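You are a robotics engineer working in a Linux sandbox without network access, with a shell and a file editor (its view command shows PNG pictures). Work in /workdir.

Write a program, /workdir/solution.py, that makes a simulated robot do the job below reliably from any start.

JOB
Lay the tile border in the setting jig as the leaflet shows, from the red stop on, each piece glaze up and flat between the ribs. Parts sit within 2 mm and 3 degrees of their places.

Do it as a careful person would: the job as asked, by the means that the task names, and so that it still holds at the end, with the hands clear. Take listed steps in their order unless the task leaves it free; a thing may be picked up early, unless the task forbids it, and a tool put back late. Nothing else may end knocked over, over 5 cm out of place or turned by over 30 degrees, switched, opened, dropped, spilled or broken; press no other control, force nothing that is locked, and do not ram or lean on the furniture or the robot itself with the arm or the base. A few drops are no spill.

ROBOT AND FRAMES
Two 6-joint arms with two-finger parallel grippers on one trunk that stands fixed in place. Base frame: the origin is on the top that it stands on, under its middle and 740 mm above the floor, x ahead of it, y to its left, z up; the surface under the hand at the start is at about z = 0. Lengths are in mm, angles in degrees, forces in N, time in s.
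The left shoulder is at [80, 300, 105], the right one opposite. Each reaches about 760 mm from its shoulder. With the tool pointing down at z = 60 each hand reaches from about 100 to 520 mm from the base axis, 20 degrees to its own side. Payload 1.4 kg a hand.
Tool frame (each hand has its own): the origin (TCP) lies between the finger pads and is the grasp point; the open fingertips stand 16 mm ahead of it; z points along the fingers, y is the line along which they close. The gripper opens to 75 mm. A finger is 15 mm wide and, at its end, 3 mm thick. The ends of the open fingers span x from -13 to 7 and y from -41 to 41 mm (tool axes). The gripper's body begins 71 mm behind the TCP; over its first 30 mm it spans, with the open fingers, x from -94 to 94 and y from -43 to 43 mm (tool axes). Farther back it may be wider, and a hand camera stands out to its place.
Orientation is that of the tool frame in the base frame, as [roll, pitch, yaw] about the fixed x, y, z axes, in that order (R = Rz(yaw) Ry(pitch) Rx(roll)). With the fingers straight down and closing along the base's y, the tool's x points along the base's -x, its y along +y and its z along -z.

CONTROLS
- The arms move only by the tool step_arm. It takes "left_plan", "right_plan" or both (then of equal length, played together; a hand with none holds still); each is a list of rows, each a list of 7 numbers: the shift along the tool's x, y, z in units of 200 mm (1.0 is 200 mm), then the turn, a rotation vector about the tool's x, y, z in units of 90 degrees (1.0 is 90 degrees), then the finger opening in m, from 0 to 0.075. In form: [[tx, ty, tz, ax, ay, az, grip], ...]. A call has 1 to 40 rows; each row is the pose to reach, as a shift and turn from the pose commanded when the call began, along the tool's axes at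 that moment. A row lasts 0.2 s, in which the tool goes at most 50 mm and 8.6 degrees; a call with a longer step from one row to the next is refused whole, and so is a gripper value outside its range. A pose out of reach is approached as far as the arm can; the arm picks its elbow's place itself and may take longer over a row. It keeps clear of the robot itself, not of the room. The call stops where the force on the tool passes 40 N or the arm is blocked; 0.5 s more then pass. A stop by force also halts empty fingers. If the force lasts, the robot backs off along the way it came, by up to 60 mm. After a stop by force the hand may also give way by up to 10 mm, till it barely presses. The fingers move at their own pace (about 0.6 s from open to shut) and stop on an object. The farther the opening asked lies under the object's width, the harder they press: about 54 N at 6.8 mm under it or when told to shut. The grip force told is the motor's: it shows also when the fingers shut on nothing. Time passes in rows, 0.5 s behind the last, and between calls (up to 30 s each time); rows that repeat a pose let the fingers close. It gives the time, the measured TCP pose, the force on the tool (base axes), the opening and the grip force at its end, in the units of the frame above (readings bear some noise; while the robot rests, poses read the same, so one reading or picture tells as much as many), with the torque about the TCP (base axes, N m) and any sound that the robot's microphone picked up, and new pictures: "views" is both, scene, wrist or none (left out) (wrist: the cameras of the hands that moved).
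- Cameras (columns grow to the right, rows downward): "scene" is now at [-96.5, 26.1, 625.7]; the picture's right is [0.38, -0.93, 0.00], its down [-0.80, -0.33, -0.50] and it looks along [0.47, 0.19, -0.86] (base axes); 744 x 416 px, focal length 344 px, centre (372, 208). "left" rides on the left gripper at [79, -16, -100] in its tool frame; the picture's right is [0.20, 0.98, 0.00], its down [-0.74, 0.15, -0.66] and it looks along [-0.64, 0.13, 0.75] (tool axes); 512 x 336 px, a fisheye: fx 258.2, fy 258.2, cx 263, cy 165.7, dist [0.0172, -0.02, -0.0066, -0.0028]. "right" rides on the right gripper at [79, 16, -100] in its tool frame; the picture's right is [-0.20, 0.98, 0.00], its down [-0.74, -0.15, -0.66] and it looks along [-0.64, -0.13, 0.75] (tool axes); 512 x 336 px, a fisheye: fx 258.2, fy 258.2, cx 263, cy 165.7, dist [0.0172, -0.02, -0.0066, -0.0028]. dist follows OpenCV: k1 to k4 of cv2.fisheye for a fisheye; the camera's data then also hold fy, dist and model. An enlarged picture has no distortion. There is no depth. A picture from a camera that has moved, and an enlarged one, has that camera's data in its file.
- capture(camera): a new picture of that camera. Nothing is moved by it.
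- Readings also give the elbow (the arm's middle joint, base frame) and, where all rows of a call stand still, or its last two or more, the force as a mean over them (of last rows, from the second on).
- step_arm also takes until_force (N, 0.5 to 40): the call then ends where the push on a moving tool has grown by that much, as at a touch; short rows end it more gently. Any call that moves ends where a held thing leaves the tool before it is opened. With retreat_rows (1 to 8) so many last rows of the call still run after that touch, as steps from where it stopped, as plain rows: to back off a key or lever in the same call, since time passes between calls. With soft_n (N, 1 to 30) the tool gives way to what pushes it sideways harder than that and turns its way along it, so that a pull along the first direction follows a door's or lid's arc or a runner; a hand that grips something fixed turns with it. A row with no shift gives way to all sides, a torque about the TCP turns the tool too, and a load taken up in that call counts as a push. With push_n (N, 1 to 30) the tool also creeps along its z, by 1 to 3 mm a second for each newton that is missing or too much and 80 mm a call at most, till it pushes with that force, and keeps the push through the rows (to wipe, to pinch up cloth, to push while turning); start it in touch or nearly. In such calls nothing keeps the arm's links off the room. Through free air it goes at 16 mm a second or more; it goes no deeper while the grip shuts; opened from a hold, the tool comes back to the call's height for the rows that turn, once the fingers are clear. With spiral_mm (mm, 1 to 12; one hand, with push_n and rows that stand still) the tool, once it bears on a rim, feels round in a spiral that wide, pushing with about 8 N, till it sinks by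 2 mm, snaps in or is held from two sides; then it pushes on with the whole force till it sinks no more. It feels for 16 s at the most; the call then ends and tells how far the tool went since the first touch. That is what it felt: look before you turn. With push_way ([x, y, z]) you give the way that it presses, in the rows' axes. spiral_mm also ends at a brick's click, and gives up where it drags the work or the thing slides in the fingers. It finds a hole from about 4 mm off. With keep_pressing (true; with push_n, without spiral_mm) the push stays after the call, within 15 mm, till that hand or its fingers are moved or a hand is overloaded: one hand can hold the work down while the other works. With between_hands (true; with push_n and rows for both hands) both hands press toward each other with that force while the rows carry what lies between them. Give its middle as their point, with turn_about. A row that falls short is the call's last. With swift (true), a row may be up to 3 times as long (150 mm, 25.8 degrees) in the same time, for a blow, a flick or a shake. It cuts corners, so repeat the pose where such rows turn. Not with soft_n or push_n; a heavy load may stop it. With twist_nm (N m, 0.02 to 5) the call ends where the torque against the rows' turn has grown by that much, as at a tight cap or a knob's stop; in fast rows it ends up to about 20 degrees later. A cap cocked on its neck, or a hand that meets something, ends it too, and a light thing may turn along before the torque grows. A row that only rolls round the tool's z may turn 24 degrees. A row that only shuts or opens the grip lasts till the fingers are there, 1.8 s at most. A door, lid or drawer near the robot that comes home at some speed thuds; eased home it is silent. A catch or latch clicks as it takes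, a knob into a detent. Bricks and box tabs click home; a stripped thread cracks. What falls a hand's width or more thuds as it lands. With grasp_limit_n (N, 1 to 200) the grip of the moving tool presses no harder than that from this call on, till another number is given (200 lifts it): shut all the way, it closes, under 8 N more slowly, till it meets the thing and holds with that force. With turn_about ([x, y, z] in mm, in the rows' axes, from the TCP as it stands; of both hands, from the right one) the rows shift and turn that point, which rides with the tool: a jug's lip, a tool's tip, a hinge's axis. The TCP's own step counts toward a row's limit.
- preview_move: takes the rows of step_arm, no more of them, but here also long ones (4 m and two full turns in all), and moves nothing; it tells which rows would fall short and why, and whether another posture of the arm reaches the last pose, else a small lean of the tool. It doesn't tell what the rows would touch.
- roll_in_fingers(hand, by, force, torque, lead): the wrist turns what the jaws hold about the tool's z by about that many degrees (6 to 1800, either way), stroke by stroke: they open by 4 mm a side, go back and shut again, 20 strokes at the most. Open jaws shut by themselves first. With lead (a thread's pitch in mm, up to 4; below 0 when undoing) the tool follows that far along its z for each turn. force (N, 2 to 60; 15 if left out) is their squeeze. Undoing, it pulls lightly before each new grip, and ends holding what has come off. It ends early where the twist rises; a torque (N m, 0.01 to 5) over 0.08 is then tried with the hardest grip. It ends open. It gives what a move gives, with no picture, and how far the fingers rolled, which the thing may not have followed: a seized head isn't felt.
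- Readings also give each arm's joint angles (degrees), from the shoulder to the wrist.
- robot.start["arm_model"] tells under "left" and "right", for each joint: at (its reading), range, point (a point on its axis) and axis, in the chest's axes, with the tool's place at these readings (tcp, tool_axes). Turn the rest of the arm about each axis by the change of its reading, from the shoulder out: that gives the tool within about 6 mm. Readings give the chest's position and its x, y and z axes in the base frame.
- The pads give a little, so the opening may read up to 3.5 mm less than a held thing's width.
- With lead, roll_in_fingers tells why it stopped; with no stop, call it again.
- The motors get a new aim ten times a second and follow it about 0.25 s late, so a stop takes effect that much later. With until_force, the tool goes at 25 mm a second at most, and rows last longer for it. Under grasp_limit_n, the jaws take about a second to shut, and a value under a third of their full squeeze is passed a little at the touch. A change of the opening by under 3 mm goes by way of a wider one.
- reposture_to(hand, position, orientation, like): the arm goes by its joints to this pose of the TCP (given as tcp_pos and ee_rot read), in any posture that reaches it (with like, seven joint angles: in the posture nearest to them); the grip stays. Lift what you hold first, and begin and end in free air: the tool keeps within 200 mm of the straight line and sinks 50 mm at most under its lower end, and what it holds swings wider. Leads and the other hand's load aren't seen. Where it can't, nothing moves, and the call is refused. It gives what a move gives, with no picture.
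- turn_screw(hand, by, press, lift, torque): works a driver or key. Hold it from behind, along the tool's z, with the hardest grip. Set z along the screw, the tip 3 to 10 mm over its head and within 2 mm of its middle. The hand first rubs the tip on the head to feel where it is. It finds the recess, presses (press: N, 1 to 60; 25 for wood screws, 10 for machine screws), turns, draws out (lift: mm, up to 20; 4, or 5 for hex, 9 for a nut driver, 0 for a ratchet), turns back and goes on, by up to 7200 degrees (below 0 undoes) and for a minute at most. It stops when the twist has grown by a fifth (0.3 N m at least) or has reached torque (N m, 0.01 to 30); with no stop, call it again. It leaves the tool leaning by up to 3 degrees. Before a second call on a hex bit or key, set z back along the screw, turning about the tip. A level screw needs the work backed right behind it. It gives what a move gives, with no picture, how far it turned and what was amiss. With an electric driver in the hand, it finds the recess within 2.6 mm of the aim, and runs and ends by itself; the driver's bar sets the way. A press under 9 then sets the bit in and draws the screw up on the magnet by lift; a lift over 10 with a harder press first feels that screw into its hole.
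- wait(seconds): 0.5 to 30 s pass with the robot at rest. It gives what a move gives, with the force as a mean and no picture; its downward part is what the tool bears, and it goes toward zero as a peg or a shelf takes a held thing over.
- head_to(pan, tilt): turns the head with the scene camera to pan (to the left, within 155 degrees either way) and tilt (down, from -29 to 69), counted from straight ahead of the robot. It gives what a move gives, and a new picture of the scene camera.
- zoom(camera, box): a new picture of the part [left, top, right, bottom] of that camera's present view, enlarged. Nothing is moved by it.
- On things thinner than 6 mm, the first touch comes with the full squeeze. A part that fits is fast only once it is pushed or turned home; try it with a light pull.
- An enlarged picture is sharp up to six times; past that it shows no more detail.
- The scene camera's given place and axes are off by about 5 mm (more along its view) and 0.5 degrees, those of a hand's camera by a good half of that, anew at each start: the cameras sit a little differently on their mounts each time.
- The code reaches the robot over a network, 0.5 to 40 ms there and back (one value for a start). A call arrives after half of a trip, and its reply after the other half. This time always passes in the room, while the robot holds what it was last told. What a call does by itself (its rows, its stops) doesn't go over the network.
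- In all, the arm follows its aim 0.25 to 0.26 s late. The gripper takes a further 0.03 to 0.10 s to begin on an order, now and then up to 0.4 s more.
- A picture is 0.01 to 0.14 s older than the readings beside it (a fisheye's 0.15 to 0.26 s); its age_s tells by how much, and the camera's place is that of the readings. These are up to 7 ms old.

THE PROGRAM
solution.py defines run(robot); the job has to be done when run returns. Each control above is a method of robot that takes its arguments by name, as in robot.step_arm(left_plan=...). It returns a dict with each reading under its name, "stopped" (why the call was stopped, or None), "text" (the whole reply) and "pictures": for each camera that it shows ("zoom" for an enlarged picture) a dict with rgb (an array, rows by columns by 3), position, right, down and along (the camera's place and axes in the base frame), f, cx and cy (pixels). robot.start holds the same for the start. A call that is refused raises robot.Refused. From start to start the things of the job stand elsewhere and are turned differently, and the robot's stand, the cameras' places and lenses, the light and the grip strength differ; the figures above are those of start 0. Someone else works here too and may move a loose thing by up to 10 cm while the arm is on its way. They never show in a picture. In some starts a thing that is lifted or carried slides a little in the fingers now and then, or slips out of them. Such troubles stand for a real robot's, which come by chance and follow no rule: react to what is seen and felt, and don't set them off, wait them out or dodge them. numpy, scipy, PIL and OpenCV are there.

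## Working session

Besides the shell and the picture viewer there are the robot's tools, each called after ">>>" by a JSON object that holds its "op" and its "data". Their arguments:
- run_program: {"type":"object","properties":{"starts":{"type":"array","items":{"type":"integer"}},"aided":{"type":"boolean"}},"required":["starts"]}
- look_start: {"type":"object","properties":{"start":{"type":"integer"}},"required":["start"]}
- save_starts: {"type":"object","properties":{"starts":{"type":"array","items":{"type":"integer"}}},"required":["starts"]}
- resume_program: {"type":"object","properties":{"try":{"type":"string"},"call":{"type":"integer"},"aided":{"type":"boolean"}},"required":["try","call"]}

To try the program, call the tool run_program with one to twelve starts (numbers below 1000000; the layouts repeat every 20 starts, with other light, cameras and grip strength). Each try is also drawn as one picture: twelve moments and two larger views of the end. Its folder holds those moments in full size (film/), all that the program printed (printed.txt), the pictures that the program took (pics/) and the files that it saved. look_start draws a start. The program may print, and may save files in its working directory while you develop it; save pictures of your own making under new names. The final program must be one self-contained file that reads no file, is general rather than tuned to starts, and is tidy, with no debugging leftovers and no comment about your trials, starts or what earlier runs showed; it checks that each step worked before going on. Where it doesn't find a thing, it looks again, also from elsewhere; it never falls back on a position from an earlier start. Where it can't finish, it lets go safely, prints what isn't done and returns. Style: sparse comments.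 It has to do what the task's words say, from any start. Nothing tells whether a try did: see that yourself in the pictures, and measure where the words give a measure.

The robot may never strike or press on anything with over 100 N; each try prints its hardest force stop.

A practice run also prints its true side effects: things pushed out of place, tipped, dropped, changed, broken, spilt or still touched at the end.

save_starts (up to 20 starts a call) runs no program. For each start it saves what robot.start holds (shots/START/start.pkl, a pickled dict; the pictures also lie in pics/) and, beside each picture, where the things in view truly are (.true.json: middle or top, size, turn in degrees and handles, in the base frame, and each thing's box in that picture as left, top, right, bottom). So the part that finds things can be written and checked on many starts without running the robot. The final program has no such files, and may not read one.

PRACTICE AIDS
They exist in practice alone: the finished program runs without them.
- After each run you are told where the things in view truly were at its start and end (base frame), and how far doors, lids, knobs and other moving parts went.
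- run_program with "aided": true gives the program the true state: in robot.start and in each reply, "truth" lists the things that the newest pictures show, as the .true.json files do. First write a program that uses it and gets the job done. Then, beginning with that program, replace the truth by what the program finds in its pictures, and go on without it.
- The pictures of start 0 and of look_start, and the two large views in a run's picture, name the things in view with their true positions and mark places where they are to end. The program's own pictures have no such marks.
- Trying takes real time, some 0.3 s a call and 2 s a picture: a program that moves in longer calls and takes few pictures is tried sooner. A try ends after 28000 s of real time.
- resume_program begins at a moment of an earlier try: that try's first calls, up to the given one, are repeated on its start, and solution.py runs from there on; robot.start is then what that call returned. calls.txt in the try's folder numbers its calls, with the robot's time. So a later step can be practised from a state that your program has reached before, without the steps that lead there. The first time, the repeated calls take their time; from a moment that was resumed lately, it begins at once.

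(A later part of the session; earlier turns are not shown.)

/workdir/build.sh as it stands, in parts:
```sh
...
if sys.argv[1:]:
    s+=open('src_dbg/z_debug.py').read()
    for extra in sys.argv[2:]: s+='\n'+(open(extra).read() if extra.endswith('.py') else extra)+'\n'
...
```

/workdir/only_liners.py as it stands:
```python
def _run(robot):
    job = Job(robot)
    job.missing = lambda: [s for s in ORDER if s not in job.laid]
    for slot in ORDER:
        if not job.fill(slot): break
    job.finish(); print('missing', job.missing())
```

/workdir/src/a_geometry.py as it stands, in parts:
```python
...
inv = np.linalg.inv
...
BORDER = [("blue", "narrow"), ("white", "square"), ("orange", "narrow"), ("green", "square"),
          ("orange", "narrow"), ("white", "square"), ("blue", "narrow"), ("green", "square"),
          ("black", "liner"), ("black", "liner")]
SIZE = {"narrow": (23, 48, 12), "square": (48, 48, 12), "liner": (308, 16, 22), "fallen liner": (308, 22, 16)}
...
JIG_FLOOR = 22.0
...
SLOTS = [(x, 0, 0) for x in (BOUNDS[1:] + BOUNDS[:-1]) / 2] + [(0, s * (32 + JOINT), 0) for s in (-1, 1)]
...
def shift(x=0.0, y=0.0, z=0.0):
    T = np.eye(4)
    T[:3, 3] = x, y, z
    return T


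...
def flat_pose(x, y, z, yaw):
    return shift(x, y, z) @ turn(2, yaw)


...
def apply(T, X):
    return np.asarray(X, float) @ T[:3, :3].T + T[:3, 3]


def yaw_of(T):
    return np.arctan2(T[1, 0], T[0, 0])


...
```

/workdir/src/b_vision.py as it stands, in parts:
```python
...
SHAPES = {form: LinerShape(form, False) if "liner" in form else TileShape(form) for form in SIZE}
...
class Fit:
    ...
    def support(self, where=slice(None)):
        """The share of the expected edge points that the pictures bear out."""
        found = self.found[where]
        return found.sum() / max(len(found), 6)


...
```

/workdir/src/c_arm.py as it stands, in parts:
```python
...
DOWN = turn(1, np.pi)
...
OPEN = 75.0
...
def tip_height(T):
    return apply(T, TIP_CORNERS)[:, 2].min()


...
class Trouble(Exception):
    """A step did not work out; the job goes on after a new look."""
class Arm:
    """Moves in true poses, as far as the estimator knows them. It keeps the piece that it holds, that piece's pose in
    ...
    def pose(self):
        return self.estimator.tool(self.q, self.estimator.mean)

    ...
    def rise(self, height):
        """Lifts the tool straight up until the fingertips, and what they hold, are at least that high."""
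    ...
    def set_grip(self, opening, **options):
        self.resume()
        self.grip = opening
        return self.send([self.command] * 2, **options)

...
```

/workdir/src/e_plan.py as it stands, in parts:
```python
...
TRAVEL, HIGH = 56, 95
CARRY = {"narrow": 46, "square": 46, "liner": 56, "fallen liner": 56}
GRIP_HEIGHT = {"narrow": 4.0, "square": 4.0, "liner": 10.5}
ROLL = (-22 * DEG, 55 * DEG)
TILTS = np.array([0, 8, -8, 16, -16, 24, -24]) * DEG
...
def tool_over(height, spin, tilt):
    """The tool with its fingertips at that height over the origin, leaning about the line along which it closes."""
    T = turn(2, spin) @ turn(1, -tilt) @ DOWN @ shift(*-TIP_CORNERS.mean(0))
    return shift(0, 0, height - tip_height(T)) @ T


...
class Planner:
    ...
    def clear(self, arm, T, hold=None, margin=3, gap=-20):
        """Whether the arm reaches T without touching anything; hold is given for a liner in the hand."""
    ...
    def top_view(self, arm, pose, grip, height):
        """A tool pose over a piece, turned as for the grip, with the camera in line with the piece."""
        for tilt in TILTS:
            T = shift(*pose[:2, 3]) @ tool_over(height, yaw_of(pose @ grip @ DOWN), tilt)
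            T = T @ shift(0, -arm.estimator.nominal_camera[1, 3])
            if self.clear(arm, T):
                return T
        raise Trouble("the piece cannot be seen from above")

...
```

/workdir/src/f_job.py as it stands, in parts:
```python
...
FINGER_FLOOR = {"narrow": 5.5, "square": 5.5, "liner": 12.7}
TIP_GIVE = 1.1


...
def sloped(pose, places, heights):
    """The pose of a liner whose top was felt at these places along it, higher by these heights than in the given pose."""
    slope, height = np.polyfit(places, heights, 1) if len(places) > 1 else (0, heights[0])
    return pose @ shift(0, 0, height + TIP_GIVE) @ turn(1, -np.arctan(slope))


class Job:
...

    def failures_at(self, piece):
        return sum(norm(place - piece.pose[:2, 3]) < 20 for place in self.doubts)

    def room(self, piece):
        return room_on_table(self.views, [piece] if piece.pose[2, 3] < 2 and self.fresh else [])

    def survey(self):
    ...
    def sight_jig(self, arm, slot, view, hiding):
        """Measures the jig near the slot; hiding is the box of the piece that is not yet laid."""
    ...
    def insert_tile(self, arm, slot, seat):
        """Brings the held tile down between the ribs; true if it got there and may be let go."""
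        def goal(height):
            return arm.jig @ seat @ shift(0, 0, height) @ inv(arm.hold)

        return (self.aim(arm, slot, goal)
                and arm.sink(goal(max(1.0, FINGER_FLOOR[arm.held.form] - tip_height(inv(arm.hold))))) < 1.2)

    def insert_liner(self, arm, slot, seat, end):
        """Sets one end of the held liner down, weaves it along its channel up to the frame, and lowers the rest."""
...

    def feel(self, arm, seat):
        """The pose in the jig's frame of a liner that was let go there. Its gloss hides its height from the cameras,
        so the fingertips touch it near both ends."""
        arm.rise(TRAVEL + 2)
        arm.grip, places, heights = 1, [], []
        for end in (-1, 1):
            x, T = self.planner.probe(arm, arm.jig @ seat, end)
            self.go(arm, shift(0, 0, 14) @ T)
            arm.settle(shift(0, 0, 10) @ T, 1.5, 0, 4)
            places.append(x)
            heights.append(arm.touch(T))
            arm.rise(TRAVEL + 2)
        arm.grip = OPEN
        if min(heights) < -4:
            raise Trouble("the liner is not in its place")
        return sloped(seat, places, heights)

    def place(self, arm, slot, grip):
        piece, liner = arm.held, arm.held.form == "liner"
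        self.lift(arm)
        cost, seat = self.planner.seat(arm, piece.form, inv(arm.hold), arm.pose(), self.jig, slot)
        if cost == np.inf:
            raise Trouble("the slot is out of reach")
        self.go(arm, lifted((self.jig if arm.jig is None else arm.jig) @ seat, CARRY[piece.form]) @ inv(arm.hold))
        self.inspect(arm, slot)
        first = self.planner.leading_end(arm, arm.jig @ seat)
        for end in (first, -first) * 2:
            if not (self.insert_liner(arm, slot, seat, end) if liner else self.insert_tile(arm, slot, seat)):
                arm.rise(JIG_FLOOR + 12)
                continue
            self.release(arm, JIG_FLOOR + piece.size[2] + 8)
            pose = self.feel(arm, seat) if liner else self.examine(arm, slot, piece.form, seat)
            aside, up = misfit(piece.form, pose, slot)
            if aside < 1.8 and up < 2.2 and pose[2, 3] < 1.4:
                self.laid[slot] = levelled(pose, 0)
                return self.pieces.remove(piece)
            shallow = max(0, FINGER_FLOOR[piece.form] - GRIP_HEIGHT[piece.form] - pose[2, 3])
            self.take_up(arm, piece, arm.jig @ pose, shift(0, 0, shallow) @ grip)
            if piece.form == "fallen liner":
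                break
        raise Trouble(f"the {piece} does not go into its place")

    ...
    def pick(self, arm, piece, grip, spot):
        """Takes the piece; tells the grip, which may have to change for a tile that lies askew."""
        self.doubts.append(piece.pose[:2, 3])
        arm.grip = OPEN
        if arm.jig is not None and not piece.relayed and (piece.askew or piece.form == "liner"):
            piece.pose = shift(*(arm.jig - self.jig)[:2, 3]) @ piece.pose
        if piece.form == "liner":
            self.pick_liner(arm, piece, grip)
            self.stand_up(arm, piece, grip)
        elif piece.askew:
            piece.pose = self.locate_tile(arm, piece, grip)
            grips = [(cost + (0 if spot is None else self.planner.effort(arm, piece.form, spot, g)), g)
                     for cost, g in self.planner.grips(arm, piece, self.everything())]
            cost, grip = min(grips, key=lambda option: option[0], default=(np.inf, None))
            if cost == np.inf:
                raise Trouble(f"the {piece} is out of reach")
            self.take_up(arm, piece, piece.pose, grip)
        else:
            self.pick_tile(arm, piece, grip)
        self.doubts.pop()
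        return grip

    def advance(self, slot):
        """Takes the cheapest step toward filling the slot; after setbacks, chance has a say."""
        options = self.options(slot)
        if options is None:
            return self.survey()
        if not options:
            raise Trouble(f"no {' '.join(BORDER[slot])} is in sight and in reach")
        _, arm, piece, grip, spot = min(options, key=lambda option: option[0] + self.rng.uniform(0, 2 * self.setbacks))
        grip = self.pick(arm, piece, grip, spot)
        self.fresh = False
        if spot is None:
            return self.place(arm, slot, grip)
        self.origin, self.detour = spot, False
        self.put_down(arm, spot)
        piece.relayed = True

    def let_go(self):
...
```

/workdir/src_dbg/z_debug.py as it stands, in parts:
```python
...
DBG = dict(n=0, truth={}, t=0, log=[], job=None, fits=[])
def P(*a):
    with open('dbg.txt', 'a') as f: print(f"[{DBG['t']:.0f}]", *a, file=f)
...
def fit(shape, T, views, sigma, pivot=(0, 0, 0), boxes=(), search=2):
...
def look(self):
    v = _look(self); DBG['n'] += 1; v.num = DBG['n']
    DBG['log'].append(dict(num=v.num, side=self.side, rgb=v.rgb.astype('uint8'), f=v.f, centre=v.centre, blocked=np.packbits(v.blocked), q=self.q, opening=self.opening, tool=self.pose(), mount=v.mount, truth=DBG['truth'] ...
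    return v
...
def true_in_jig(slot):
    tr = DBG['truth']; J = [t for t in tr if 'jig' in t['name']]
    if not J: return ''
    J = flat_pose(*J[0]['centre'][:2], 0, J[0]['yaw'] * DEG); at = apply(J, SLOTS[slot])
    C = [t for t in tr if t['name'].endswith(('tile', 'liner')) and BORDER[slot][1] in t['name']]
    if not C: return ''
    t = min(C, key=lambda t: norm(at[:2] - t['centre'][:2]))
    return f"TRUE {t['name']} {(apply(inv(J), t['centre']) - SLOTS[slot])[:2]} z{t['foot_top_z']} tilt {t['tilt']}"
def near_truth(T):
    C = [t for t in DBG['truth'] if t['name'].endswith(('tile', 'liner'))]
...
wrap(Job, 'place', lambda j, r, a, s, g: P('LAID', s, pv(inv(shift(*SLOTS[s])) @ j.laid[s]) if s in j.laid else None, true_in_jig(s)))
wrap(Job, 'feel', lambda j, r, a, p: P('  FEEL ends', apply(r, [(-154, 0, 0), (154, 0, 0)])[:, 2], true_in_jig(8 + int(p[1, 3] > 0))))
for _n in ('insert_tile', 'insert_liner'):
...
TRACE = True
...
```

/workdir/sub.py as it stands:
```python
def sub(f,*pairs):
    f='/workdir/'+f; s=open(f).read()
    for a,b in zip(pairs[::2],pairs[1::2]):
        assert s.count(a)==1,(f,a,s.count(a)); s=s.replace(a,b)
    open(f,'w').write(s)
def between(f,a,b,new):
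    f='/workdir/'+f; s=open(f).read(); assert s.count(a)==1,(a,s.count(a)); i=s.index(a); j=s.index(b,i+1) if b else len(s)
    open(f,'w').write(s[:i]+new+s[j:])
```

```bash
cd /workdir && grep -v "settle\|fit#.*jig" runs/021_start6/dbg.txt | cut -c1-220; echo; grep -v "settle\|fit#.*jig\| mv " runs/021_start13/dbg.txt | cut -c1-200
```

```text
[19] survey jig [ 368.22 -280.37] 167 far 548 black liner 370,-614,4; black liner 365,-560,4; white narrow 324,-491,4; white square 330,154,4; white square 257,-495,4; green square 331,28,4; green square 251,135,4; grey 
[70] mount before [-0.23  0.2   2.45]
[70] locate_camera True [-1.61  0.36  2.67]
[70] calibrated left mount [-1.61  0.36  2.67] offs [-0.96  0.07  0.31 -2.35  1.19 -1.84] jig [ 371.73 -279.49   22.  ]
[127] mount before [-1.89  0.8  -1.44]
[127] locate_camera True [-2.27  1.57 -1.93]
[127] calibrated right mount [-2.27  1.57 -1.93] offs [-0.01 -0.08  0.22  1.04  0.75  1.42] jig [ 365.18 -279.05   22.01]
[127] PICK call 47 right  black liner [ 364.85 -560.05    4.  ] spin 0 tilt 8 
[131]    fit#13 liner sup 0.95/40 [ 0.    1.17 -1.25 -0.    0.03 -0.05]
[131]    fit#13 fallen liner sup 0.74/42 [ 0.    4.37  1.95  0.   -0.01 -0.02]
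[139]   touch 10.7 4 tipz 26.7
[140]   LOCATE [ 361.7  -557.56    5.77    0.      0.      5.2 ] rough [ 361.81 -558.73    4.  ] TRUE black pencil liner [367.0, -557.0, 15.0] yaw 5.0 tilt 0 z [4.0, 26.0]
[146] grasped 15.4 liner hold [-0.22  0.    0.74  0.    0.13  0.  ]
[157]    fit#14 liner sup 0.82/17 [ 0.   -0.06  0.01  0.01  0.28  0.22]
[157]    fit#14 liner sup 0.88/17 [-0.   -0.02  0.03  0.01  1.09  0.06]
[157]   inspect [ 2.37 -0.89 35.03  0.23  0.57  0.22] tips 11.2  [ 0.  -0.1  0.   0.   0.3  0.2] TRUE black pencil liner [-3.29  0.77] z[54.0, 79.0] tilt 0
[162]    fit#15 liner sup 0.82/17 [ 0.   -0.11  0.01  0.02  0.34  0.12]
[162]    fit#15 liner sup 0.94/17 [ 0.   -0.06  0.04  0.01  1.41 -0.05]
[162]   inspect [26.15 -0.09 22.46 -0.04 -1.89 -0.09] tips 11.1  [ 0.  -0.1  0.   0.   1.4 -0. ] TRUE black pencil liner [-25.63  -0.28] z[35.0, 74.0] tilt 3
[165]      mv True cmd [ 128.   -35.     8.5 -179.6  -35.    24.6] is [ 127.8  -34.3    8.5 -179.8  -33.9   23.9] F [ 0.6 -1.  -0.7]
[166]      mv True cmd [ 128.   -35.     8.5 -179.6  -35.    24.6] is [ 128.1  -34.3    8.3 -179.5  -33.9   23.7] F [-0.8  0.  -1.6]
[167]      mv True cmd [ 128.   -35.     8.5 -179.6  -35.    24.6] is [ 128.   -34.9    8.1 -179.6  -34.5   23.5] F [ 0.6 -0.4 -2.2]
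[168]      mv True cmd [ 128.   -35.    -2.  -179.6  -35.    14.1] is [ 127.   -35.3    2.  -180.5  -34.1   19.6] F [-1.8  0.6 -0.8]
[169]      mv True cmd [ 133.   -37.    -2.  -174.6  -37.    14.1] is [ 134.   -36.6    0.  -173.8  -35.6   12.9] F [-1.8  0.2 -0.7]
[170]      mv True cmd [ 138.   -33.    -2.  -169.6  -33.    14.1] is [ 135.7  -35.6   -0.6 -171.9  -34.    16.5] F [-0.4 -1.2 -1. ]
[172]      mv True cmd [ 143.   -36.5   -2.  -164.6  -36.5   14.1] is [ 141.7  -36.7   -1.8 -165.9  -36.9   13.2] F [-2.1  0.5 -1.1]
[173]      mv True cmd [ 148.   -33.5   -2.  -159.6  -33.5   14.1] is [ 145.5  -35.5   -2.2 -162.   -35.5   14.4] F [-2.5  0.  -0.7]
[174]      mv True cmd [ 153.   -35.    -2.  -154.6  -35.    14.1] is [ 152.1  -35.5   -2.2 -155.6  -35.3   12.9] F [-0.9 -0.6 -1.3]
[175]      mv True cmd [ 158.   -35.    -2.  -149.6  -35.    14.1] is [ 154.7  -35.8   -2.  -152.8  -35.2   15.8] F [-1.5 -0.5 -0.9]
[176]      mv True cmd [ 163.   -35.    -2.  -144.6  -35.    14.1] is [ 155.2  -36.    -2.3 -152.   -35.5   20.8] F [-2.5 -0.6  0. ]
[176]   slide True 8
[178]      mv True cmd [ 156.   -35.    -1.7 -152.   -35.     3.6] is [ 153.9  -35.7   -2.3 -153.9  -35.3    6.9] F [ 1.6  0.3 -2.5]
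[178]   sink 1 [-1.76  0.51 -0.35  0.1  -0.74  0.07]
[178]   INSERT True (-1,) [ 0.    0.47  2.33 -0.08 -1.72 -0.09] [-0.  -0.1  0.   0.   1.4 -0. ]
[189]   touch -0.3 2 tipz 43.8
[200]   touch -0.5 2 tipz 43.6
[201]   FEEL ends [0.82 0.61] TRUE black pencil liner [ 1.05 -0.28] z[22.0, 44.0] tilt 0
[201] LAID 8 [  0.     0.35   0.     0.     0.   180.  ] TRUE black pencil liner [ 1.05 -0.28] z[22.0, 44.0] tilt 0
[201] PICK call 99 right  black liner [ 370.07 -614.38    4.  ] spin 0 tilt 8 
[208]    fit#16 liner sup 0.66/32 [-0.    2.05 -0.08 -0.    0.13  0.07]
[208]    fit#16 fallen liner sup 0.54/35 [ 0.    0.31 -2.47 -0.   -0.02  0.05]
[218]   touch 11.1 4 tipz 27.1
[219]   LOCATE [ 366.91 -611.22    6.16    0.      0.      5.28] rough [ 367.1  -613.26    4.  ] TRUE black pencil liner [372.0, -611.0, 15.0] yaw 5.0 tilt 0 z [4.0, 26.0]
[225] grasped 15.6 liner hold [0.44 0.   0.92 0.   0.23 0.  ]
[235]    fit#17 liner sup 0.94/18 [ 0.   -0.21  0.02  0.03  0.31  0.13]
[235]    fit#17 liner sup 1.00/17 [-0.   -0.04  0.22  0.01  1.57 -0.15]
[235]   inspect [-0.3  -0.42 33.42  0.21  1.18  0.01] tips 11.4  [ 0.  -0.2  0.   0.   0.3  0.1] TRUE black pencil liner [-2.03  0.05] z[53.0, 80.0] tilt 1
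[239]    fit#18 liner sup 0.94/18 [ 0.   -0.22  0.02  0.03  0.21  0.17]
[239]    fit#18 liner sup 0.94/17 [-0.   -0.21  0.14  0.03  0.46  0.11]
[239]   inspect [26.38  0.75 21.29 -0.24 -2.78 -0.04] tips 11.4  [ 0.  -0.2  0.   0.   0.2  0.2] TRUE black pencil liner [-27.51  -0.7 ] z[36.0, 74.0] tilt 3
[241]      mv True cmd [ 128.    35.     8.5 -179.6   35.    24.6] is [ 127.8   34.5    9.4 -179.9   35.2   24.8] F [-1.1 -0.2 -2.3]
[242]      mv True cmd [ 128.    35.     8.5 -179.6   35.    24.6] is [ 127.6   35.5    8.5 -180.    34.9   24.5] F [ 0.2  0.8 -1.6]
[243]      mv True cmd [ 128.    35.     8.5 -179.6   35.    24.6] is [ 128.1   35.6    8.3 -179.5   35.1   23.8] F [-0.8 -0.3 -1.6]
[245]      mv True cmd [ 128.    35.    -2.  -179.6   35.    14.1] is [ 127.    35.6   -0.2 -180.5   34.6   17.9] F [-0.6 -1.2 -1.8]
[246]      mv True cmd [ 133.    33.    -2.  -174.6   33.    14.1] is [ 132.8   34.8   -1.2 -174.8   33.7   14.4] F [-1.7  0.1 -0.9]
[247]      mv True cmd [ 138.    37.    -2.  -169.6   37.    14.1] is [ 138.6   36.3   -1.7 -169.1   35.8   13.3] F [-2.2 -0.9 -1.4]
[248]      mv True cmd [ 143.    33.5   -2.  -164.6   33.5   14.1] is [ 143.3   34.7   -1.8 -164.3   33.2   13.2] F [-0.6  0.4 -2.1]
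[249]      mv True cmd [ 148.    36.5   -2.  -159.6   36.5   14.1] is [ 147.9   36.1   -2.2 -159.7   35.2   12.9] F [-1.7 -0.3 -0.4]
[251]      mv True cmd [ 153.    35.    -2.  -154.6   35.    14.1] is [ 153.8   35.7   -2.4 -153.8   34.6   13.2] F [-1.2  0.3 -1. ]
[252]      mv True cmd [ 158.    35.    -2.  -149.6   35.    14.1] is [ 156.    35.5   -2.5 -151.5   34.3   15.8] F [-1.8 -0.1 -0.7]
[253]      mv True cmd [ 163.    35.    -2.  -144.6   35.    14.1] is [ 155.8   35.2   -2.6 -151.2   32.9   21.6] F [-3.1  0.8  0.4]
[253]   slide True 8
[254]      mv True cmd [ 156.    35.    -1.7 -152.    35.     2.8] is [ 154.5   35.6   -2.6 -153.3   34.5    6.2] F [ 0.8  0.6 -1.9]
[254]   sink 1 [-1.08 -0.05 -0.32 -0.12 -0.79 -0.19]
[254]   INSERT True (-1,) [-0.61 -0.    1.78  0.09 -1.64  0.21] [-0.  -0.2  0.   0.   0.2  0.2]
[264]   touch -0.3 2 tipz 43.8
[273]   touch -0.7 2 tipz 43.5
[275]   FEEL ends [0.83 0.39] TRUE black pencil liner [ 0.15 -0.47] z[22.0, 44.0] tilt 0
[275] LAID 9 [  0.    -0.35   0.     0.     0.   180.  ] TRUE black pencil liner [ 0.15 -0.47] z[22.0, 44.0] tilt 0
[283] calls 153 looks 18 real 367 cpu 39

[20] survey jig [270.69 209.84] -90 far 428 black liner 274,-182,4; black liner 274,-128,4; white narrow 241,-56,4; white square 175,-53,4; white square 278,599,4; grey square 374,601,4; green square 
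[89] mount before [0.12 0.44 3.72]
[89] locate_camera True [ 0.47 -0.85  4.95]
[89] calibrated left mount [ 0.47 -0.85  4.95] offs [ 0.53  0.19 -0.01 -1.64 -3.38  4.07] jig [275.19 203.59  21.99]
[153] mount before [-3.87 -1.19 -4.98]
[153] locate_camera True [-5.1   0.16 -5.58]
[153] calibrated right mount [-5.1   0.16 -5.58] offs [-0.81  0.11  0.67  2.54  0.12  0.8 ] jig [265.49 207.63  22.02]
[153] PICK call 53 left  black liner [ 274.16 -128.39    4.  ] spin 0 tilt 8 
[185]    fit#13 liner sup 0.78/46 [-0.    1.25 -0.66 -0.    0.14 -0.11]
[185]    fit#13 fallen liner sup 0.55/49 [-0.    4.11 -1.58 -0.   -0.03  0.17]
[191]   touch 13.3 3 tipz 29.3
[192]   LOCATE [ 278.66 -135.89    8.37    0.      0.    179.65] rough [ 278.66 -134.64    4.  ] TRUE black pencil liner [275.0, -127.0, 15.0] yaw 0.0 tilt 0 z [4.0, 26.0]
[198] grasped 15.7 liner hold [ 0.55  0.    0.57  0.   -0.12  0.  ]
[211]    fit#14 liner sup 0.88/25 [ 0.    0.46  0.03 -0.07 -0.02 -0.04]
[211]    fit#14 liner sup 0.88/25 [ 0.    0.42  0.31 -0.06 -0.12 -0.07]
[211]   inspect [ 5.68  2.82 35.58  0.28 -1.1  -0.62] tips 11.0  [ 0.   0.5  0.  -0.1 -0.  -0. ] TRUE black pencil liner [7.  3.4] z[54.0, 81.0] tilt 1
[216]    fit#15 liner sup 1.00/25 [-0.    0.44  0.03 -0.06  0.04 -0.03]
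[216]    fit#15 liner sup 1.00/25 [-0.    0.4   0.29 -0.06 -0.04 -0.05]
[216]   inspect [26.5   0.97 22.83  0.03 -3.22  0.04] tips 11.0  [-0.   0.4  0.  -0.1  0.  -0. ] TRUE black pencil liner [27.   1.4] z[35.0, 74.0] tilt 3
[229]   slide True 8
[230]   sink 1 [-1.48 -1.    0.22  0.31 -0.86  0.06]
[230]   INSERT True (-1,) [-0.17 -1.15  1.27 -0.32 -1.88 -0.02] [-0.   0.4  0.  -0.1  0.  -0. ]
[240]   touch 0.3 2 tipz 44.0
[249]   touch 0.8 2 tipz 44.6
[251]   FEEL ends [1.35 1.98] TRUE black pencil liner [0.  0.4] z[22.0, 44.0] tilt 0
[259] grasped 15.7 liner hold [-0.15  0.    0.1   0.    0.09  0.  ]
[274]    fit#16 liner sup 1.00/25 [-0.    0.34  0.02 -0.05 -0.42  0.36]
[274]    fit#16 liner sup 1.00/26 [-0.    0.3   0.21 -0.04 -0.91  0.28]
[274]   inspect [-0.9   2.56 13.02 -0.83 -3.52  0.79] tips 11.1  [-0.   0.3  0.  -0.  -0.4  0.4] TRUE black pencil liner [-1.   2.4] z[23.0, 66.0] tilt 4
[312]   slide True 8
[313]   sink 1 [ 1.91  0.09  0.51  0.57 -0.18 -0.17]
[313]   INSERT True (1,) [ 0.14 -0.18  1.38 -0.54  0.79  0.25] [-0.   0.3  0.  -0.  -0.4  0.4]
[323]   touch -0.4 2 tipz 43.6
[332]   touch 0.3 2 tipz 44.3
[333]   FEEL ends [0.64 1.41] TRUE black pencil liner [-1.   0.4] z[22.0, 44.0] tilt 0
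[333] LAID 8 [0.   0.35 0.   0.   0.   0.  ] TRUE black pencil liner [-1.   0.4] z[22.0, 44.0] tilt 0
[349] survey jig [270.92 209.95] -90 far 428 black liner 274,-181,4; white square 175,-53,4; white narrow 241,-56,4; white square 278,599,4; grey square 374,601,4; green square 280,505,4; orange narro
[349] PICK call 182 left  black liner [ 273.79 -180.54    4.  ] spin 0 tilt 24 
[349] TROUBLE the piece cannot be seen from above call 182 pic 16
[373] survey jig [270.8  210.04] -90 far 428 ASKEW black liner 274,-182,4; white narrow 241,-55,4; white square 175,-53,4; white square 278,600,4; grey square 373,601,4; green square 280,505,4; orange
[373] PICK call 189 left ASKEW black liner [ 274.08 -182.24    4.  ] spin 0 tilt 24 relay [395. 240.]
[373] TROUBLE the piece cannot be seen from above call 189 pic 16
[390] survey jig [270.96 209.88] -90 far 428 ASKEW black liner 274,-180,4; white narrow 241,-56,4; white square 175,-53,4; white square 279,600,4; grey square 374,602,4; green square 280,505,4; orange
[390] PICK call 196 left ASKEW black liner [ 273.94 -180.21    4.  ] spin 0 tilt 24 relay [395. 240.]
[390] TROUBLE the piece cannot be seen from above call 196 pic 16
[417] survey jig [270.97 209.96] -90 far 428 black liner 274,-182,4; white square 175,-53,4; white narrow 241,-56,4; white square 279,599,4; grey square 374,602,4; green square 280,505,4; orange narro
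[417] PICK call 203 left  black liner [ 274.   -182.35    4.  ] spin 0 tilt 24 
[417] TROUBLE the piece cannot be seen from above call 203 pic 16
[434] survey jig [271.01 209.72] -90 far 428 black liner 274,-180,4; white square 175,-53,4; white narrow 241,-56,4; white square 278,599,4; grey square 374,601,4; green square 280,505,4; green square
[434] PICK call 210 right  black liner [ 274.26 -180.45    4.  ] spin 180 tilt 24 relay [140. 200.]
[463]    fit#17 liner sup 0.98/41 [-0.    0.77 -0.82  0.   -0.09 -0.39]
[463]    fit#17 fallen liner sup 0.68/44 [ 0.    3.34 -0.32 -0.   -0.01 -0.46]
[472]   touch 9.7 5 tipz 25.7
[474]   LOCATE [ 268.74 -183.32    4.77    0.      0.    179.37] rough [ 268.74 -182.55    4.  ] TRUE black pencil liner [275.0, -181.0, 15.0] yaw 0.0 tilt 0 z [4.0, 26.0]
[480] grasped 15.3 liner hold [-0.48  0.    0.19 -0.    0.04  0.  ]
[480] PUT call 225 [140. 200.   0.]
[501]   sink 3 [-0.67 -0.61 -1.16 -0.05  0.12  0.02]
[504] PICK call 237 left  black liner [140.59 199.98   0.  ] spin 0 tilt 16 
[533]    fit#18 liner sup 0.85/40 [-0.   11.57 -1.72 -0.02  0.05  0.24]
[533]    fit#18 fallen liner sup 0.62/42 [-0.    8.14  1.46  0.   -0.11  0.1 ]
[541]   touch 7.6 4 tipz 23.6
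[542]   LOCATE [151.98 197.97   2.68  -0.    -0.   -99.76] rough [140.59 199.98   0.  ] TRUE black pencil liner [145.0, 197.0, 11.0] yaw 81.0 tilt 0 z [0.0, 22.0]
[547] grasped 15.4 liner hold [-0.34  0.    0.51  0.   -0.26  0.  ]
[555]    fit#19 liner sup 1.00/27 [-0.    0.21  0.01 -0.03  0.15 -0.06]
[555]    fit#19 liner sup 1.00/27 [ 0.    0.21  0.05 -0.03  0.49 -0.01]
[555]   inspect [ 1.38 -3.29 33.17 -0.59 -0.3  -0.1 ] tips 11.1  [-0.   0.2  0.  -0.   0.1 -0.1] TRUE black pencil liner [ 9.  -2.4] z[50.0, 76.0] tilt 1
[560]    fit#20 liner sup 0.96/27 [ 0.    0.28  0.01 -0.04  0.16 -0.02]
[560]    fit#20 liner sup 1.00/27 [-0.    0.28  0.11 -0.04  0.46  0.02]
[560]   inspect [-26.39   0.39  22.62   0.06   3.04  -0.07] tips 11.1  [ 0.   0.3  0.  -0.   0.2 -0. ] TRUE black pencil liner [-18.    0.6] z[34.0, 70.0] tilt 3
[576]   slide True 7
[580]   sink 3 [ 2.71 -0.37 -0.77 -0.08  1.59 -0.17]
[580]   INSERT True (1,) [-1.09 -0.32  3.13  0.13  2.56  0.15] [-0.   0.3 -0.  -0.   0.2 -0. ]
[590]   touch 0.5 2 tipz 44.3
[598]   touch 0.9 2 tipz 44.8
[599]   FEEL ends [1.52 2.03] TRUE black pencil liner [ 0.  -0.4] z[22.0, 44.0] tilt 0
[609] grasped 15.6 liner hold [ 0.22  0.   -0.54  0.   -0.05  0.  ]
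[614]    fit#21 liner sup 1.00/27 [-0.    0.55  0.04 -0.08  0.22 -0.15]
[614]    fit#21 liner sup 1.00/27 [-0.    0.52  0.35 -0.07  0.39 -0.12]
[614]   inspect [25.8  -0.25 21.76 -0.11 -2.76  0.27] tips 10.3  [-0.   0.6  0.  -0.1  0.2 -0.1] TRUE black pencil liner [26.  -0.4] z[35.0, 72.0] tilt 3
[635]   slide True 8
[639]   sink 3 [-1.3   0.14 -0.83 -0.04 -0.46  0.17]
[639]   INSERT True (-1,) [-0.35  0.15  2.81 -0.   -1.72 -0.18] [-0.   0.5  0.  -0.1  0.2 -0.1]
[649]   touch 0.4 2 tipz 44.4
[658]   touch 0.7 2 tipz 44.6
[660]   FEEL ends [1.5  1.83] TRUE black pencil liner [-1.   0.6] z[22.0, 44.0] tilt 0
[669] grasped 15.6 liner hold [-0.38  0.    0.47  0.    0.22  0.  ]
[684]    fit#22 liner sup 1.00/27 [ 0.    0.49  0.03 -0.07 -0.1   0.02]
[684]    fit#22 liner sup 1.00/27 [-0.    0.46  0.33 -0.07 -0.18  0.02]
[684]   inspect [-0.01  1.25 11.78 -0.36 -3.36  0.29] tips 11.5  [ 0.   0.5  0.  -0.1 -0.1  0. ] TRUE black pencil liner [-1.   1.6] z[22.0, 66.0] tilt 4
[722]   slide True 8
[723]   sink 1 [ 2.21  0.58  1.35  0.33 -0.26 -0.49]
[723]   INSERT True (1,) [-0.37  0.42  0.47 -0.18  0.54  0.57] [ 0.   0.5  0.  -0.1 -0.1  0. ]
[734]   touch 0.1 2 tipz 44.1
[742]   touch 0.4 2 tipz 44.5
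[744]   FEEL ends [1.16 1.57] TRUE black pencil liner [-1.  -0.4] z[22.0, 44.0] tilt 0
[744] LAID 9 [ 0.   -0.35  0.    0.    0.    0.  ] TRUE black pencil liner [-1.  -0.4] z[22.0, 44.0] tilt 0
[757] calls 408 looks 22 real 1032 cpu 145
```

```bash
cd /workdir && python - <<'P'
from sub import *
f='src/f_job.py'
sub(f,"TIP_GIVE = 1.1\n","","height + TIP_GIVE","height",
"""        if arm.jig is not None and not piece.relayed and (piece.askew or piece.form == "liner"):
            piece.pose = shift(*(arm.jig - self.jig)[:2, 3]) @ piece.pose
""","""        if piece.askew or piece.relayed or piece.form == "liner":
            piece.pose = self.offset(arm) @ piece.pose
""",
"""        piece.relayed = True
""","""        piece.pose, piece.relayed = inv(self.offset(arm)) @ piece.pose, True
""",
"""    def failures_at(self, piece):""","""    def offset(self, arm):
        \"\"\"The shift from where the head camera sees things to where this arm finds them.\"\"\"
        return shift() if arm.jig is None else shift(*(arm.jig - self.jig)[:2, 3])

    def failures_at(self, piece):""",
"""        for end in (first, -first) * 2:
            if not (self.insert_liner(arm, slot, seat, end) if liner else self.insert_tile(arm, slot, seat)):
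                arm.rise(JIG_FLOOR + 12)
                continue
""","""        for end in (first, -first) * 2:
            arm.rise(JIG_FLOOR + 13)
            if not (self.insert_liner(arm, slot, seat, end) if liner else self.insert_tile(arm, slot, seat)):
                continue
""",
"self.feel(arm, seat) if","self.feel(arm, slot, seat) if",
"if aside < 1.8 and up < 2.2 and pose[2, 3] < 1.4:","if aside < 1.8 and up < (2.8 if liner else 2.2) and pose[2, 3] < (1.8 if liner else 1.4):")
between(f,"    def feel(self","        for end in (-1, 1):",'''    def feel(self, arm, slot, seat):
        """The pose in the jig's frame of a liner that was let go there. The camera sees if it has rolled aside, but its
        gloss hides its height, so the fingertips touch it near both ends."""
        arm.set_grip(OPEN)
        view = arm.look()
        self.sight_jig(arm, slot, view, (arm.jig @ seat, np.add(SIZE["liner"], 4)))
        view.pose = inv(arm.jig) @ view.pose
        seen = fit(SHAPES["liner"], seat, [view], np.array([0.1, 2.5, 0.3, 0.002, 0.002, 0.002]))
        if seen.support() > 0.6:
            seat = seat @ shift(0, (inv(seat) @ seen.pose)[1, 3])
        arm.rise(TRAVEL + 2)
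        arm.grip, places, heights = 1, [], []
''')
f='src/e_plan.py'
sub(f,'"liner": 10.5','"liner": 9.5')
between(f,"        for tilt in TILTS:\n            T = shift(*pose[:2, 3]) @ tool_over(height, yaw_of(pose @ grip","        raise Trouble(\"the piece cannot be seen from above",'''        for share, ahead, tilt in itertools.product((1, 0.5, 0), (0, 25, -25, 50, -50), TILTS):
            frame = flat_pose(*pose[:2, 3], 0, yaw_of(pose @ grip @ DOWN))
            T = frame @ shift(ahead, -share * arm.estimator.nominal_camera[1, 3]) @ tool_over(height, 0, tilt)
            if self.clear(arm, T):
                return T
''')
f='src_dbg/z_debug.py'
sub(f,"lambda j, r, a, p: P('  FEEL ends', apply(r, [(-154, 0, 0), (154, 0, 0)])[:, 2], true_in_jig(8 + int(p[1, 3] > 0)))","lambda j, r, a, s, p: P('  FEEL ends', apply(r, [(-154, 0, 0), (154, 0, 0)])[:, 2], 'y %.2f' % (r[1, 3] - SLOTS[s][1]), true_in_jig(s))",
"""z{t['foot_top_z']} tilt {t['tilt']}\"
def near""","""z{t['foot_top_z']} mid {t['centre'][2] - 22 - SIZE[BORDER[slot][1]][2] / 2} tilt {t['tilt']}\"
def near""",
"""    return r
Arm.move = move""","""    if TRACE and self.grip == 1: P('     tv', r, 'cmd %.1f is %.1f' % (tip_height(T), tip_height(self.pose())), 'Fz', DBG['last'][self.side + '_ft_force'][2])
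    return r
Arm.move = move""")
P
cat > /tmp/show.sh <<'P'
#!/bin/bash
# show.sh RUN pattern
for d in /workdir/runs/$1_start*; do echo "== $(basename $d) $(tail -1 $d/dbg.txt)"; grep -E "$2" $d/dbg.txt | cut -c1-${3:-200}; done
P
chmod +x /tmp/show.sh; cp /tmp/show.sh .
./build.sh dbg only_liners.py "ORDER=[8,9]"
```

```text
(no output)
```

>>> {"op": "run_program", "data": {"starts": [13,10,15,19,17,7,8,12], "aided": true}}

```text
start 13: the program ran to its end; ended at 401 s after 195 calls; force stops 0; side effects: none; picture: runs/022_start13/film.png
truly, at the start (base frame, mm): setting jig middle [270.0, 210.0, 16.0], turned -90.0 degrees; blue narrow tile middle [183.0, 498.0, 10.0], turned -86.0 degrees; white square tile middle [276.0, 600.0, 10.0], turned -93.0 degrees; orange narrow tile middle [375.0, -50.0, 10.0], turned -88.0 degrees; green square tile middle [181.0, 598.0, 10.0], turned -84.0 degrees; orange narrow tile middle [373.0, 501.0, 10.0], turned -91.0 degrees; white square tile middle [175.0, -53.0, 10.0], turned -93.0 degrees; blue narrow tile middle [305.0, -50.0, 10.0], turned -86.0 degrees; green square tile middle [278.0, 505.0, 10.0], turned -90.0 degrees; black pencil liner middle [275.0, -127.0, 15.0], turned 0.0 degrees; black pencil liner middle [275.0, -181.0, 15.0], turned 0.0 degrees; tile border leaflet middle [572.0, 211.0, 133.0], turned -94.0 degrees; red t-shirt middle [570.0, -181.0, 34.0]; grey trim tray middle [275.0, -115.0, 7.0], turned -90.0 degrees; grey tile tray middle [277.0, 555.0, 7.0], turned -89.0 degrees; white narrow tile middle [241.0, -55.0, 10.0], turned 0.0 degrees
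truly, at the end (base frame, mm): setting jig middle [270.0, 210.0, 16.0], turned -90.0 degrees; blue narrow tile middle [183.0, 498.0, 10.0], turned -86.0 degrees; white square tile middle [276.0, 600.0, 10.0], turned -93.0 degrees; orange narrow tile middle [375.0, -50.0, 10.0], turned -88.0 degrees; green square tile middle [181.0, 598.0, 10.0], turned -84.0 degrees; orange narrow tile middle [373.0, 501.0, 10.0], turned -91.0 degrees; white square tile middle [175.0, -53.0, 10.0], turned -93.0 degrees; blue narrow tile middle [305.0, -50.0, 10.0], turned -86.0 degrees; green square tile middle [278.0, 505.0, 10.0], turned -90.0 degrees; black pencil liner middle [235.0, 210.0, 33.0], turned 90.0 degrees; black pencil liner middle [305.0, 210.0, 33.0], turned 90.0 degrees
missing []

start 10: the program ran to its end; ended at 511 s after 250 calls; force stops 0; side effects: none; picture: runs/022_start10/film.png
truly, at the start (base frame, mm): setting jig middle [387.0, 175.0, 16.0], turned 70.0 degrees; blue narrow tile middle [251.0, 471.0, 10.0], turned -86.0 degrees; white square tile middle [349.0, 594.0, 10.0], turned 84.0 degrees; orange narrow tile middle [470.0, -83.0, 10.0], turned 164.0 degrees; green square tile middle [248.0, 571.0, 10.0], turned -84.0 degrees; orange narrow tile middle [441.0, 475.0, 10.0], turned -91.0 degrees; white square tile middle [268.0, -83.0, 10.0], turned -98.0 degrees; blue narrow tile middle [398.0, -92.0, 10.0], turned -91.0 degrees; green square tile middle [359.0, 452.0, 10.0], turned -31.0 degrees; black pencil liner middle [361.0, -166.0, 15.0], turned -5.0 degrees; black pencil liner middle [356.0, -220.0, 15.0], turned -5.0 degrees; grey trim tray middle [362.0, -154.0, 7.0], turned -95.0 degrees; grey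 tile tray middle [345.0, 528.0, 7.0], turned -89.0 degrees; white narrow tile middle [334.0, -91.0, 10.0], turned -5.0 degrees; red t-shirt middle [670.0, -231.0, 34.0]; grey square tile middle [438.0, 575.0, 10.0], turned -92.0 degrees
truly, at the end (base frame, mm): setting jig middle [387.0, 175.0, 16.0], turned 70.0 degrees; blue narrow tile middle [251.0, 471.0, 10.0], turned -86.0 degrees; white square tile middle [349.0, 594.0, 10.0], turned 84.0 degrees; orange narrow tile middle [470.0, -83.0, 10.0], turned 164.0 degrees; green square tile middle [248.0, 571.0, 10.0], turned -84.0 degrees; orange narrow tile middle [441.0, 475.0, 10.0], turned -91.0 degrees; white square tile middle [268.0, -83.0, 10.0], turned -98.0 degrees; blue narrow tile middle [398.0, -92.0, 10.0], turned -91.0 degrees; green square tile middle [359.0, 452.0, 10.0], turned -31.0 degrees; black pencil liner middle [354.0, 187.0, 33.0], turned 70.0 degrees; black pencil liner middle [420.0, 163.0, 33.0], turned 70.0 degrees
missing []

start 15: the program ran to its end; ended at 559 s after 276 calls; force stops 0; side effects: none; picture: runs/022_start15/film.png
truly, at the start (base frame, mm): setting jig middle [370.0, 160.0, 16.0], turned -90.0 degrees; blue narrow tile middle [245.0, 448.0, 10.0], turned -149.0 degrees; white square tile middle [329.0, 562.0, 10.0], turned -119.0 degrees; orange narrow tile middle [457.0, -82.0, 10.0], turned -84.0 degrees; green square tile middle [251.0, 557.0, 10.0], turned -80.0 degrees; orange narrow tile middle [449.0, 474.0, 10.0], turned -87.0 degrees; white square tile middle [261.0, -116.0, 10.0], turned -116.0 degrees; blue narrow tile middle [387.0, -86.0, 10.0], turned -82.0 degrees; green square tile middle [354.0, 471.0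, 10.0], turned -86.0 degrees; black pencil liner middle [362.0, -165.0, 15.0], turned 4.0 degrees; black pencil liner middle [365.0, -259.0, 15.0], turned 3.0 degrees; grey trim tray middle [361.0, -153.0, 7.0], turned -86.0 degrees; grey tile tray middle [350.0, 520.0, 7.0], turned -85.0 degrees; white narrow tile middle [324.0, -96.0, 10.0], turned 4.0 degrees; grey square tile middle [441.0, 573.0, 10.0], turned -88.0 degrees; red t-shirt middle [670.0, -231.0, 34.0]
truly, at the end (base frame, mm): setting jig middle [370.0, 160.0, 16.0], turned -90.0 degrees; blue narrow tile middle [245.0, 448.0, 10.0], turned -149.0 degrees; white square tile middle [329.0, 562.0, 10.0], turned -119.0 degrees; orange narrow tile middle [457.0, -81.0, 10.0], turned -84.0 degrees; green square tile middle [251.0, 557.0, 10.0], turned -80.0 degrees; orange narrow tile middle [449.0, 474.0, 10.0], turned -87.0 degrees; white square tile middle [261.0, -115.0, 10.0], turned -116.0 degrees; blue narrow tile middle [387.0, -86.0, 10.0], turned -82.0 degrees; green square tile middle [354.0, 471.0, 10.0], turned -86.0 degrees; black pencil liner middle [335.0, 160.0, 33.0], turned 90.0 degrees; black pencil liner middle [405.0, 160.0, 33.0], turned 90.0 degrees
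Looking again: the black liner is not in the fingers.
missing []

start 19: the program ran to its end; ended at 364 s after 191 calls; force stops 0; side effects: none; picture: runs/022_start19/film.png
truly, at the start (base frame, mm): setting jig middle [326.0, 82.0, 16.0], turned -1.0 degrees; blue narrow tile middle [198.0, 395.0, 10.0], turned -96.0 degrees; white square tile middle [307.0, 480.0, 10.0], turned -103.0 degrees; orange narrow tile middle [429.0, -118.0, 10.0], turned -85.0 degrees; green square tile middle [213.0, 494.0, 10.0], turned -94.0 degrees; orange narrow tile middle [385.0, 382.0, 10.0], turned 52.0 degrees; white square tile middle [229.0, -132.0, 10.0], turned -90.0 degrees; blue narrow tile middle [359.0, -122.0, 10.0], turned -83.0 degrees; green square tile middle [308.0, 401.0, 10.0], turned 37.0 degrees; black pencil liner middle [333.0, -201.0, 15.0], turned 3.0 degrees; black pencil liner middle [313.0, -409.0, 11.0], turned -20.0 degrees; grey trim tray middle [333.0, -189.0, 7.0], turned -87.0 degrees; grey square tile middle [401.0, 466.0, 10.0], turned -102.0 degrees; grey tile tray middle [300.0, 435.0, 7.0], turned -99.0 degrees; white narrow tile middle [295.0, -131.0, 10.0], turned 3.0 degrees; red t-shirt middle [620.0, -281.0, 34.0]
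truly, at the end (base frame, mm): setting jig middle [326.0, 82.0, 16.0], turned -1.0 degrees; blue narrow tile middle [198.0, 395.0, 10.0], turned -96.0 degrees; white square tile middle [307.0, 480.0, 10.0], turned -103.0 degrees; orange narrow tile middle [406.0, -174.0, 10.0], turned -90.0 degrees; green square tile middle [213.0, 494.0, 10.0], turned -94.0 degrees; orange narrow tile middle [385.0, 382.0, 10.0], turned 52.0 degrees; white square tile middle [229.0, -132.0, 10.0], turned -90.0 degrees; blue narrow tile middle [359.0, -122.0, 10.0], turned -83.0 degrees; green square tile middle [308.0, 401.0, 10.0], turned 37.0 degrees; black pencil liner middle [325.0, 47.0, 33.0], turned -1.0 degrees; black pencil liner middle [327.0, 118.0, 33.0], turned 179.0 degrees
missing []

start 17: the program ran to its end; ended at 554 s after 265 calls; force stops 0; side effects: none; picture: runs/022_start17/film.png
truly, at the start (base frame, mm): setting jig middle [306.0, 195.0, 16.0], turned -2.0 degrees; blue narrow tile middle [204.0, 506.0, 10.0], turned -94.0 degrees; white square tile middle [302.0, 574.0, 10.0], turned -95.0 degrees; orange narrow tile middle [425.0, -50.0, 10.0], turned -88.0 degrees; green square tile middle [216.0, 605.0, 10.0], turned -92.0 degrees; orange narrow tile middle [393.0, 482.0, 10.0], turned -99.0 degrees; white square tile middle [225.0, -53.0, 10.0], turned -93.0 degrees; blue narrow tile middle [360.0, -32.0, 10.0], turned 40.0 degrees; green square tile middle [299.0, 499.0, 10.0], turned -98.0 degrees; black pencil liner middle [325.0, -127.0, 15.0], turned 0.0 degrees; black pencil liner middle [327.0, -277.0, 11.0], turned 5.0 degrees; grey tile tray middle [305.0, 549.0, 7.0], turned -97.0 degrees; grey trim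 tray middle [325.0, -115.0, 7.0], turned -90.0 degrees; grey square tile middle [405.0, 582.0, 10.0], turned -100.0 degrees; red t-shirt middle [620.0, -181.0, 34.0]; white narrow tile middle [291.0, -55.0, 10.0], turned 0.0 degrees
truly, at the end (base frame, mm): setting jig middle [286.0, 285.0, 16.0], turned -3.0 degrees; blue narrow tile middle [204.0, 506.0, 10.0], turned -94.0 degrees; white square tile middle [302.0, 574.0, 10.0], turned -95.0 degrees; orange narrow tile middle [425.0, -50.0, 10.0], turned -88.0 degrees; green square tile middle [216.0, 605.0, 10.0], turned -92.0 degrees; orange narrow tile middle [393.0, 482.0, 10.0], turned -99.0 degrees; white square tile middle [225.0, -53.0, 10.0], turned -93.0 degrees; blue narrow tile middle [360.0, -32.0, 10.0], turned 41.0 degrees; green square tile middle [299.0, 499.0, 10.0], turned -98.0 degrees; black pencil liner middle [288.0, 321.0, 33.0], turned 177.0 degrees; black pencil liner middle [284.0, 250.0, 33.0], turned 177.0 degrees
Looking again: the right arm could not be calibrated.
missing []

start 7: the program ran to its end; ended at 437 s after 213 calls; force stops 0; side effects: none; picture: runs/022_start7/film.png
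truly, at the start (base frame, mm): setting jig middle [320.0, 210.0, 16.0], turned -90.0 degrees; blue narrow tile middle [239.0, 530.0, 10.0], turned 95.0 degrees; white square tile middle [331.0, 631.0, 10.0], turned -21.0 degrees; orange narrow tile middle [433.0, -23.0, 10.0], turned -47.0 degrees; green square tile middle [248.0, 624.0, 10.0], turned -85.0 degrees; orange narrow tile middle [438.0, 523.0, 10.0], turned -92.0 degrees; white square tile middle [229.0, -50.0, 10.0], turned -91.0 degrees; blue narrow tile middle [359.0, -44.0, 10.0], turned -84.0 degrees; green square tile middle [343.0, 528.0, 10.0], turned -91.0 degrees; black pencil liner middle [331.0, -121.0, 15.0], turned 2.0 degrees; black pencil liner middle [289.0, -305.0, 11.0], turned 14.0 degrees; grey trim tray middle [331.0, -109.0, 7.0], turned -88.0 degrees; tile border leaflet middle [620.0, 200.0, 133.0], turned -93.0 degrees; red t-shirt middle [620.0, -181.0, 34.0]; white narrow tile middle [295.0, -50.0, 10.0], turned 2.0 degrees; grey tile tray middle [343.0, 578.0, 7.0], turned -90.0 degrees
truly, at the end (base frame, mm): setting jig middle [320.0, 210.0, 16.0], turned -90.0 degrees; blue narrow tile middle [239.0, 530.0, 10.0], turned 95.0 degrees; white square tile middle [331.0, 631.0, 10.0], turned -21.0 degrees; orange narrow tile middle [433.0, -23.0, 10.0], turned -47.0 degrees; green square tile middle [248.0, 624.0, 10.0], turned -85.0 degrees; orange narrow tile middle [438.0, 523.0, 10.0], turned -92.0 degrees; white square tile middle [229.0, -50.0, 10.0], turned -91.0 degrees; blue narrow tile middle [359.0, -44.0, 10.0], turned -84.0 degrees; green square tile middle [343.0, 528.0, 10.0], turned -91.0 degrees; black pencil liner middle [285.0, 211.0, 33.0], turned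 90.0 degrees; black pencil liner middle [355.0, 210.0, 33.0], turned 90.0 degrees
missing []

start 8: the program ran to its end; ended at 499 s after 239 calls; force stops 0; side effects: none; picture: runs/022_start8/film.png
truly, at the start (base frame, mm): setting jig middle [381.0, 171.0, 16.0], turned 105.0 degrees; blue narrow tile middle [281.0, 472.0, 10.0], turned -86.0 degrees; white square tile middle [371.0, 562.0, 10.0], turned 21.0 degrees; orange narrow tile middle [497.0, -82.0, 10.0], turned -91.0 degrees; green square tile middle [279.0, 572.0, 10.0], turned -84.0 degrees; orange narrow tile middle [471.0, 475.0, 10.0], turned -91.0 degrees; white square tile middle [278.0, -89.0, 10.0], turned -91.0 degrees; blue narrow tile middle [394.0, -79.0, 10.0], turned 18.0 degrees; green square tile middle [376.0, 478.0, 10.0], turned -90.0 degrees; black pencil liner middle [380.0, -160.0, 15.0], turned 2.0 degrees; black pencil liner middle [382.0, -214.0, 15.0], turned 2.0 degrees; grey trim tray middle [380.0, -148.0, 7.0], turned -88.0 degrees; grey tile tray middle [375.0, 528.0, 7.0], turned -89.0 degrees; white narrow tile middle [344.0, -89.0, 10.0], turned 2.0 degrees; red t-shirt middle [670.0, -231.0, 34.0]; grey square tile middle [469.0, 575.0, 10.0], turned -92.0 degrees
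truly, at the end (base frame, mm): setting jig middle [381.0, 171.0, 16.0], turned 105.0 degrees; blue narrow tile middle [281.0, 472.0, 10.0], turned -86.0 degrees; white square tile middle [371.0, 562.0, 10.0], turned 21.0 degrees; orange narrow tile middle [497.0, -82.0, 10.0], turned -91.0 degrees; green square tile middle [279.0, 572.0, 10.0], turned -84.0 degrees; orange narrow tile middle [471.0, 475.0, 10.0], turned -91.0 degrees; white square tile middle [278.0, -89.0, 10.0], turned -91.0 degrees; blue narrow tile middle [394.0, -79.0, 10.0], turned 18.0 degrees; green square tile middle [376.0, 478.0, 10.0], turned -90.0 degrees; black pencil liner middle [347.0, 162.0, 33.0], turned 105.0 degrees; black pencil liner middle [415.0, 181.0, 33.0], turned 105.0 degrees
missing []

start 12: the program ran to its end; ended at 490 s after 241 calls; force stops 0; side effects: none; picture: runs/022_start12/film.png
truly, at the start (base frame, mm): setting jig middle [358.0, 181.0, 16.0], turned 160.0 degrees; blue narrow tile middle [252.0, 450.0, 10.0], turned -102.0 degrees; white square tile middle [375.0, 534.0, 10.0], turned -42.0 degrees; orange narrow tile middle [463.0, -97.0, 10.0], turned -87.0 degrees; green square tile middle [278.0, 546.0, 10.0], turned -100.0 degrees; orange narrow tile middle [435.0, 400.0, 10.0], turned -107.0 degrees; white square tile middle [263.0, -102.0, 10.0], turned -92.0 degrees; blue narrow tile middle [391.0, -115.0, 10.0], turned -73.0 degrees; green square tile middle [361.0, 426.0, 10.0], turned 128.0 degrees; black pencil liner middle [364.0, -175.0, 15.0], turned 1.0 degrees; black pencil liner middle [363.0, -328.0, 11.0], turned 177.0 degrees; grey trim tray middle [363.0, -163.0, 7.0], turned -89.0 degrees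; white narrow tile middle [329.0, -104.0, 10.0], turned 1.0 degrees; grey tile tray middle [358.0, 478.0, 7.0], turned -105.0 degrees; red t-shirt middle [670.0, -231.0, 34.0]; grey square tile middle [461.0, 496.0, 10.0], turned -108.0 degrees
truly, at the end (base frame, mm): setting jig middle [358.0, 181.0, 16.0], turned 160.0 degrees; blue narrow tile middle [252.0, 450.0, 10.0], turned -102.0 degrees; white square tile middle [375.0, 534.0, 10.0], turned -42.0 degrees; orange narrow tile middle [463.0, -97.0, 10.0], turned -87.0 degrees; green square tile middle [278.0, 546.0, 10.0], turned -100.0 degrees; orange narrow tile middle [435.0, 400.0, 10.0], turned -107.0 degrees; white square tile middle [263.0, -102.0, 10.0], turned -92.0 degrees; blue narrow tile middle [391.0, -115.0, 10.0], turned -73.0 degrees; green square tile middle [361.0, 426.0, 10.0], turned 128.0 degrees; black pencil liner middle [345.0, 148.0, 33.0], turned 160.0 degrees; black pencil liner middle [370.0, 214.0, 33.0], turned -20.0 degrees
missing []
```

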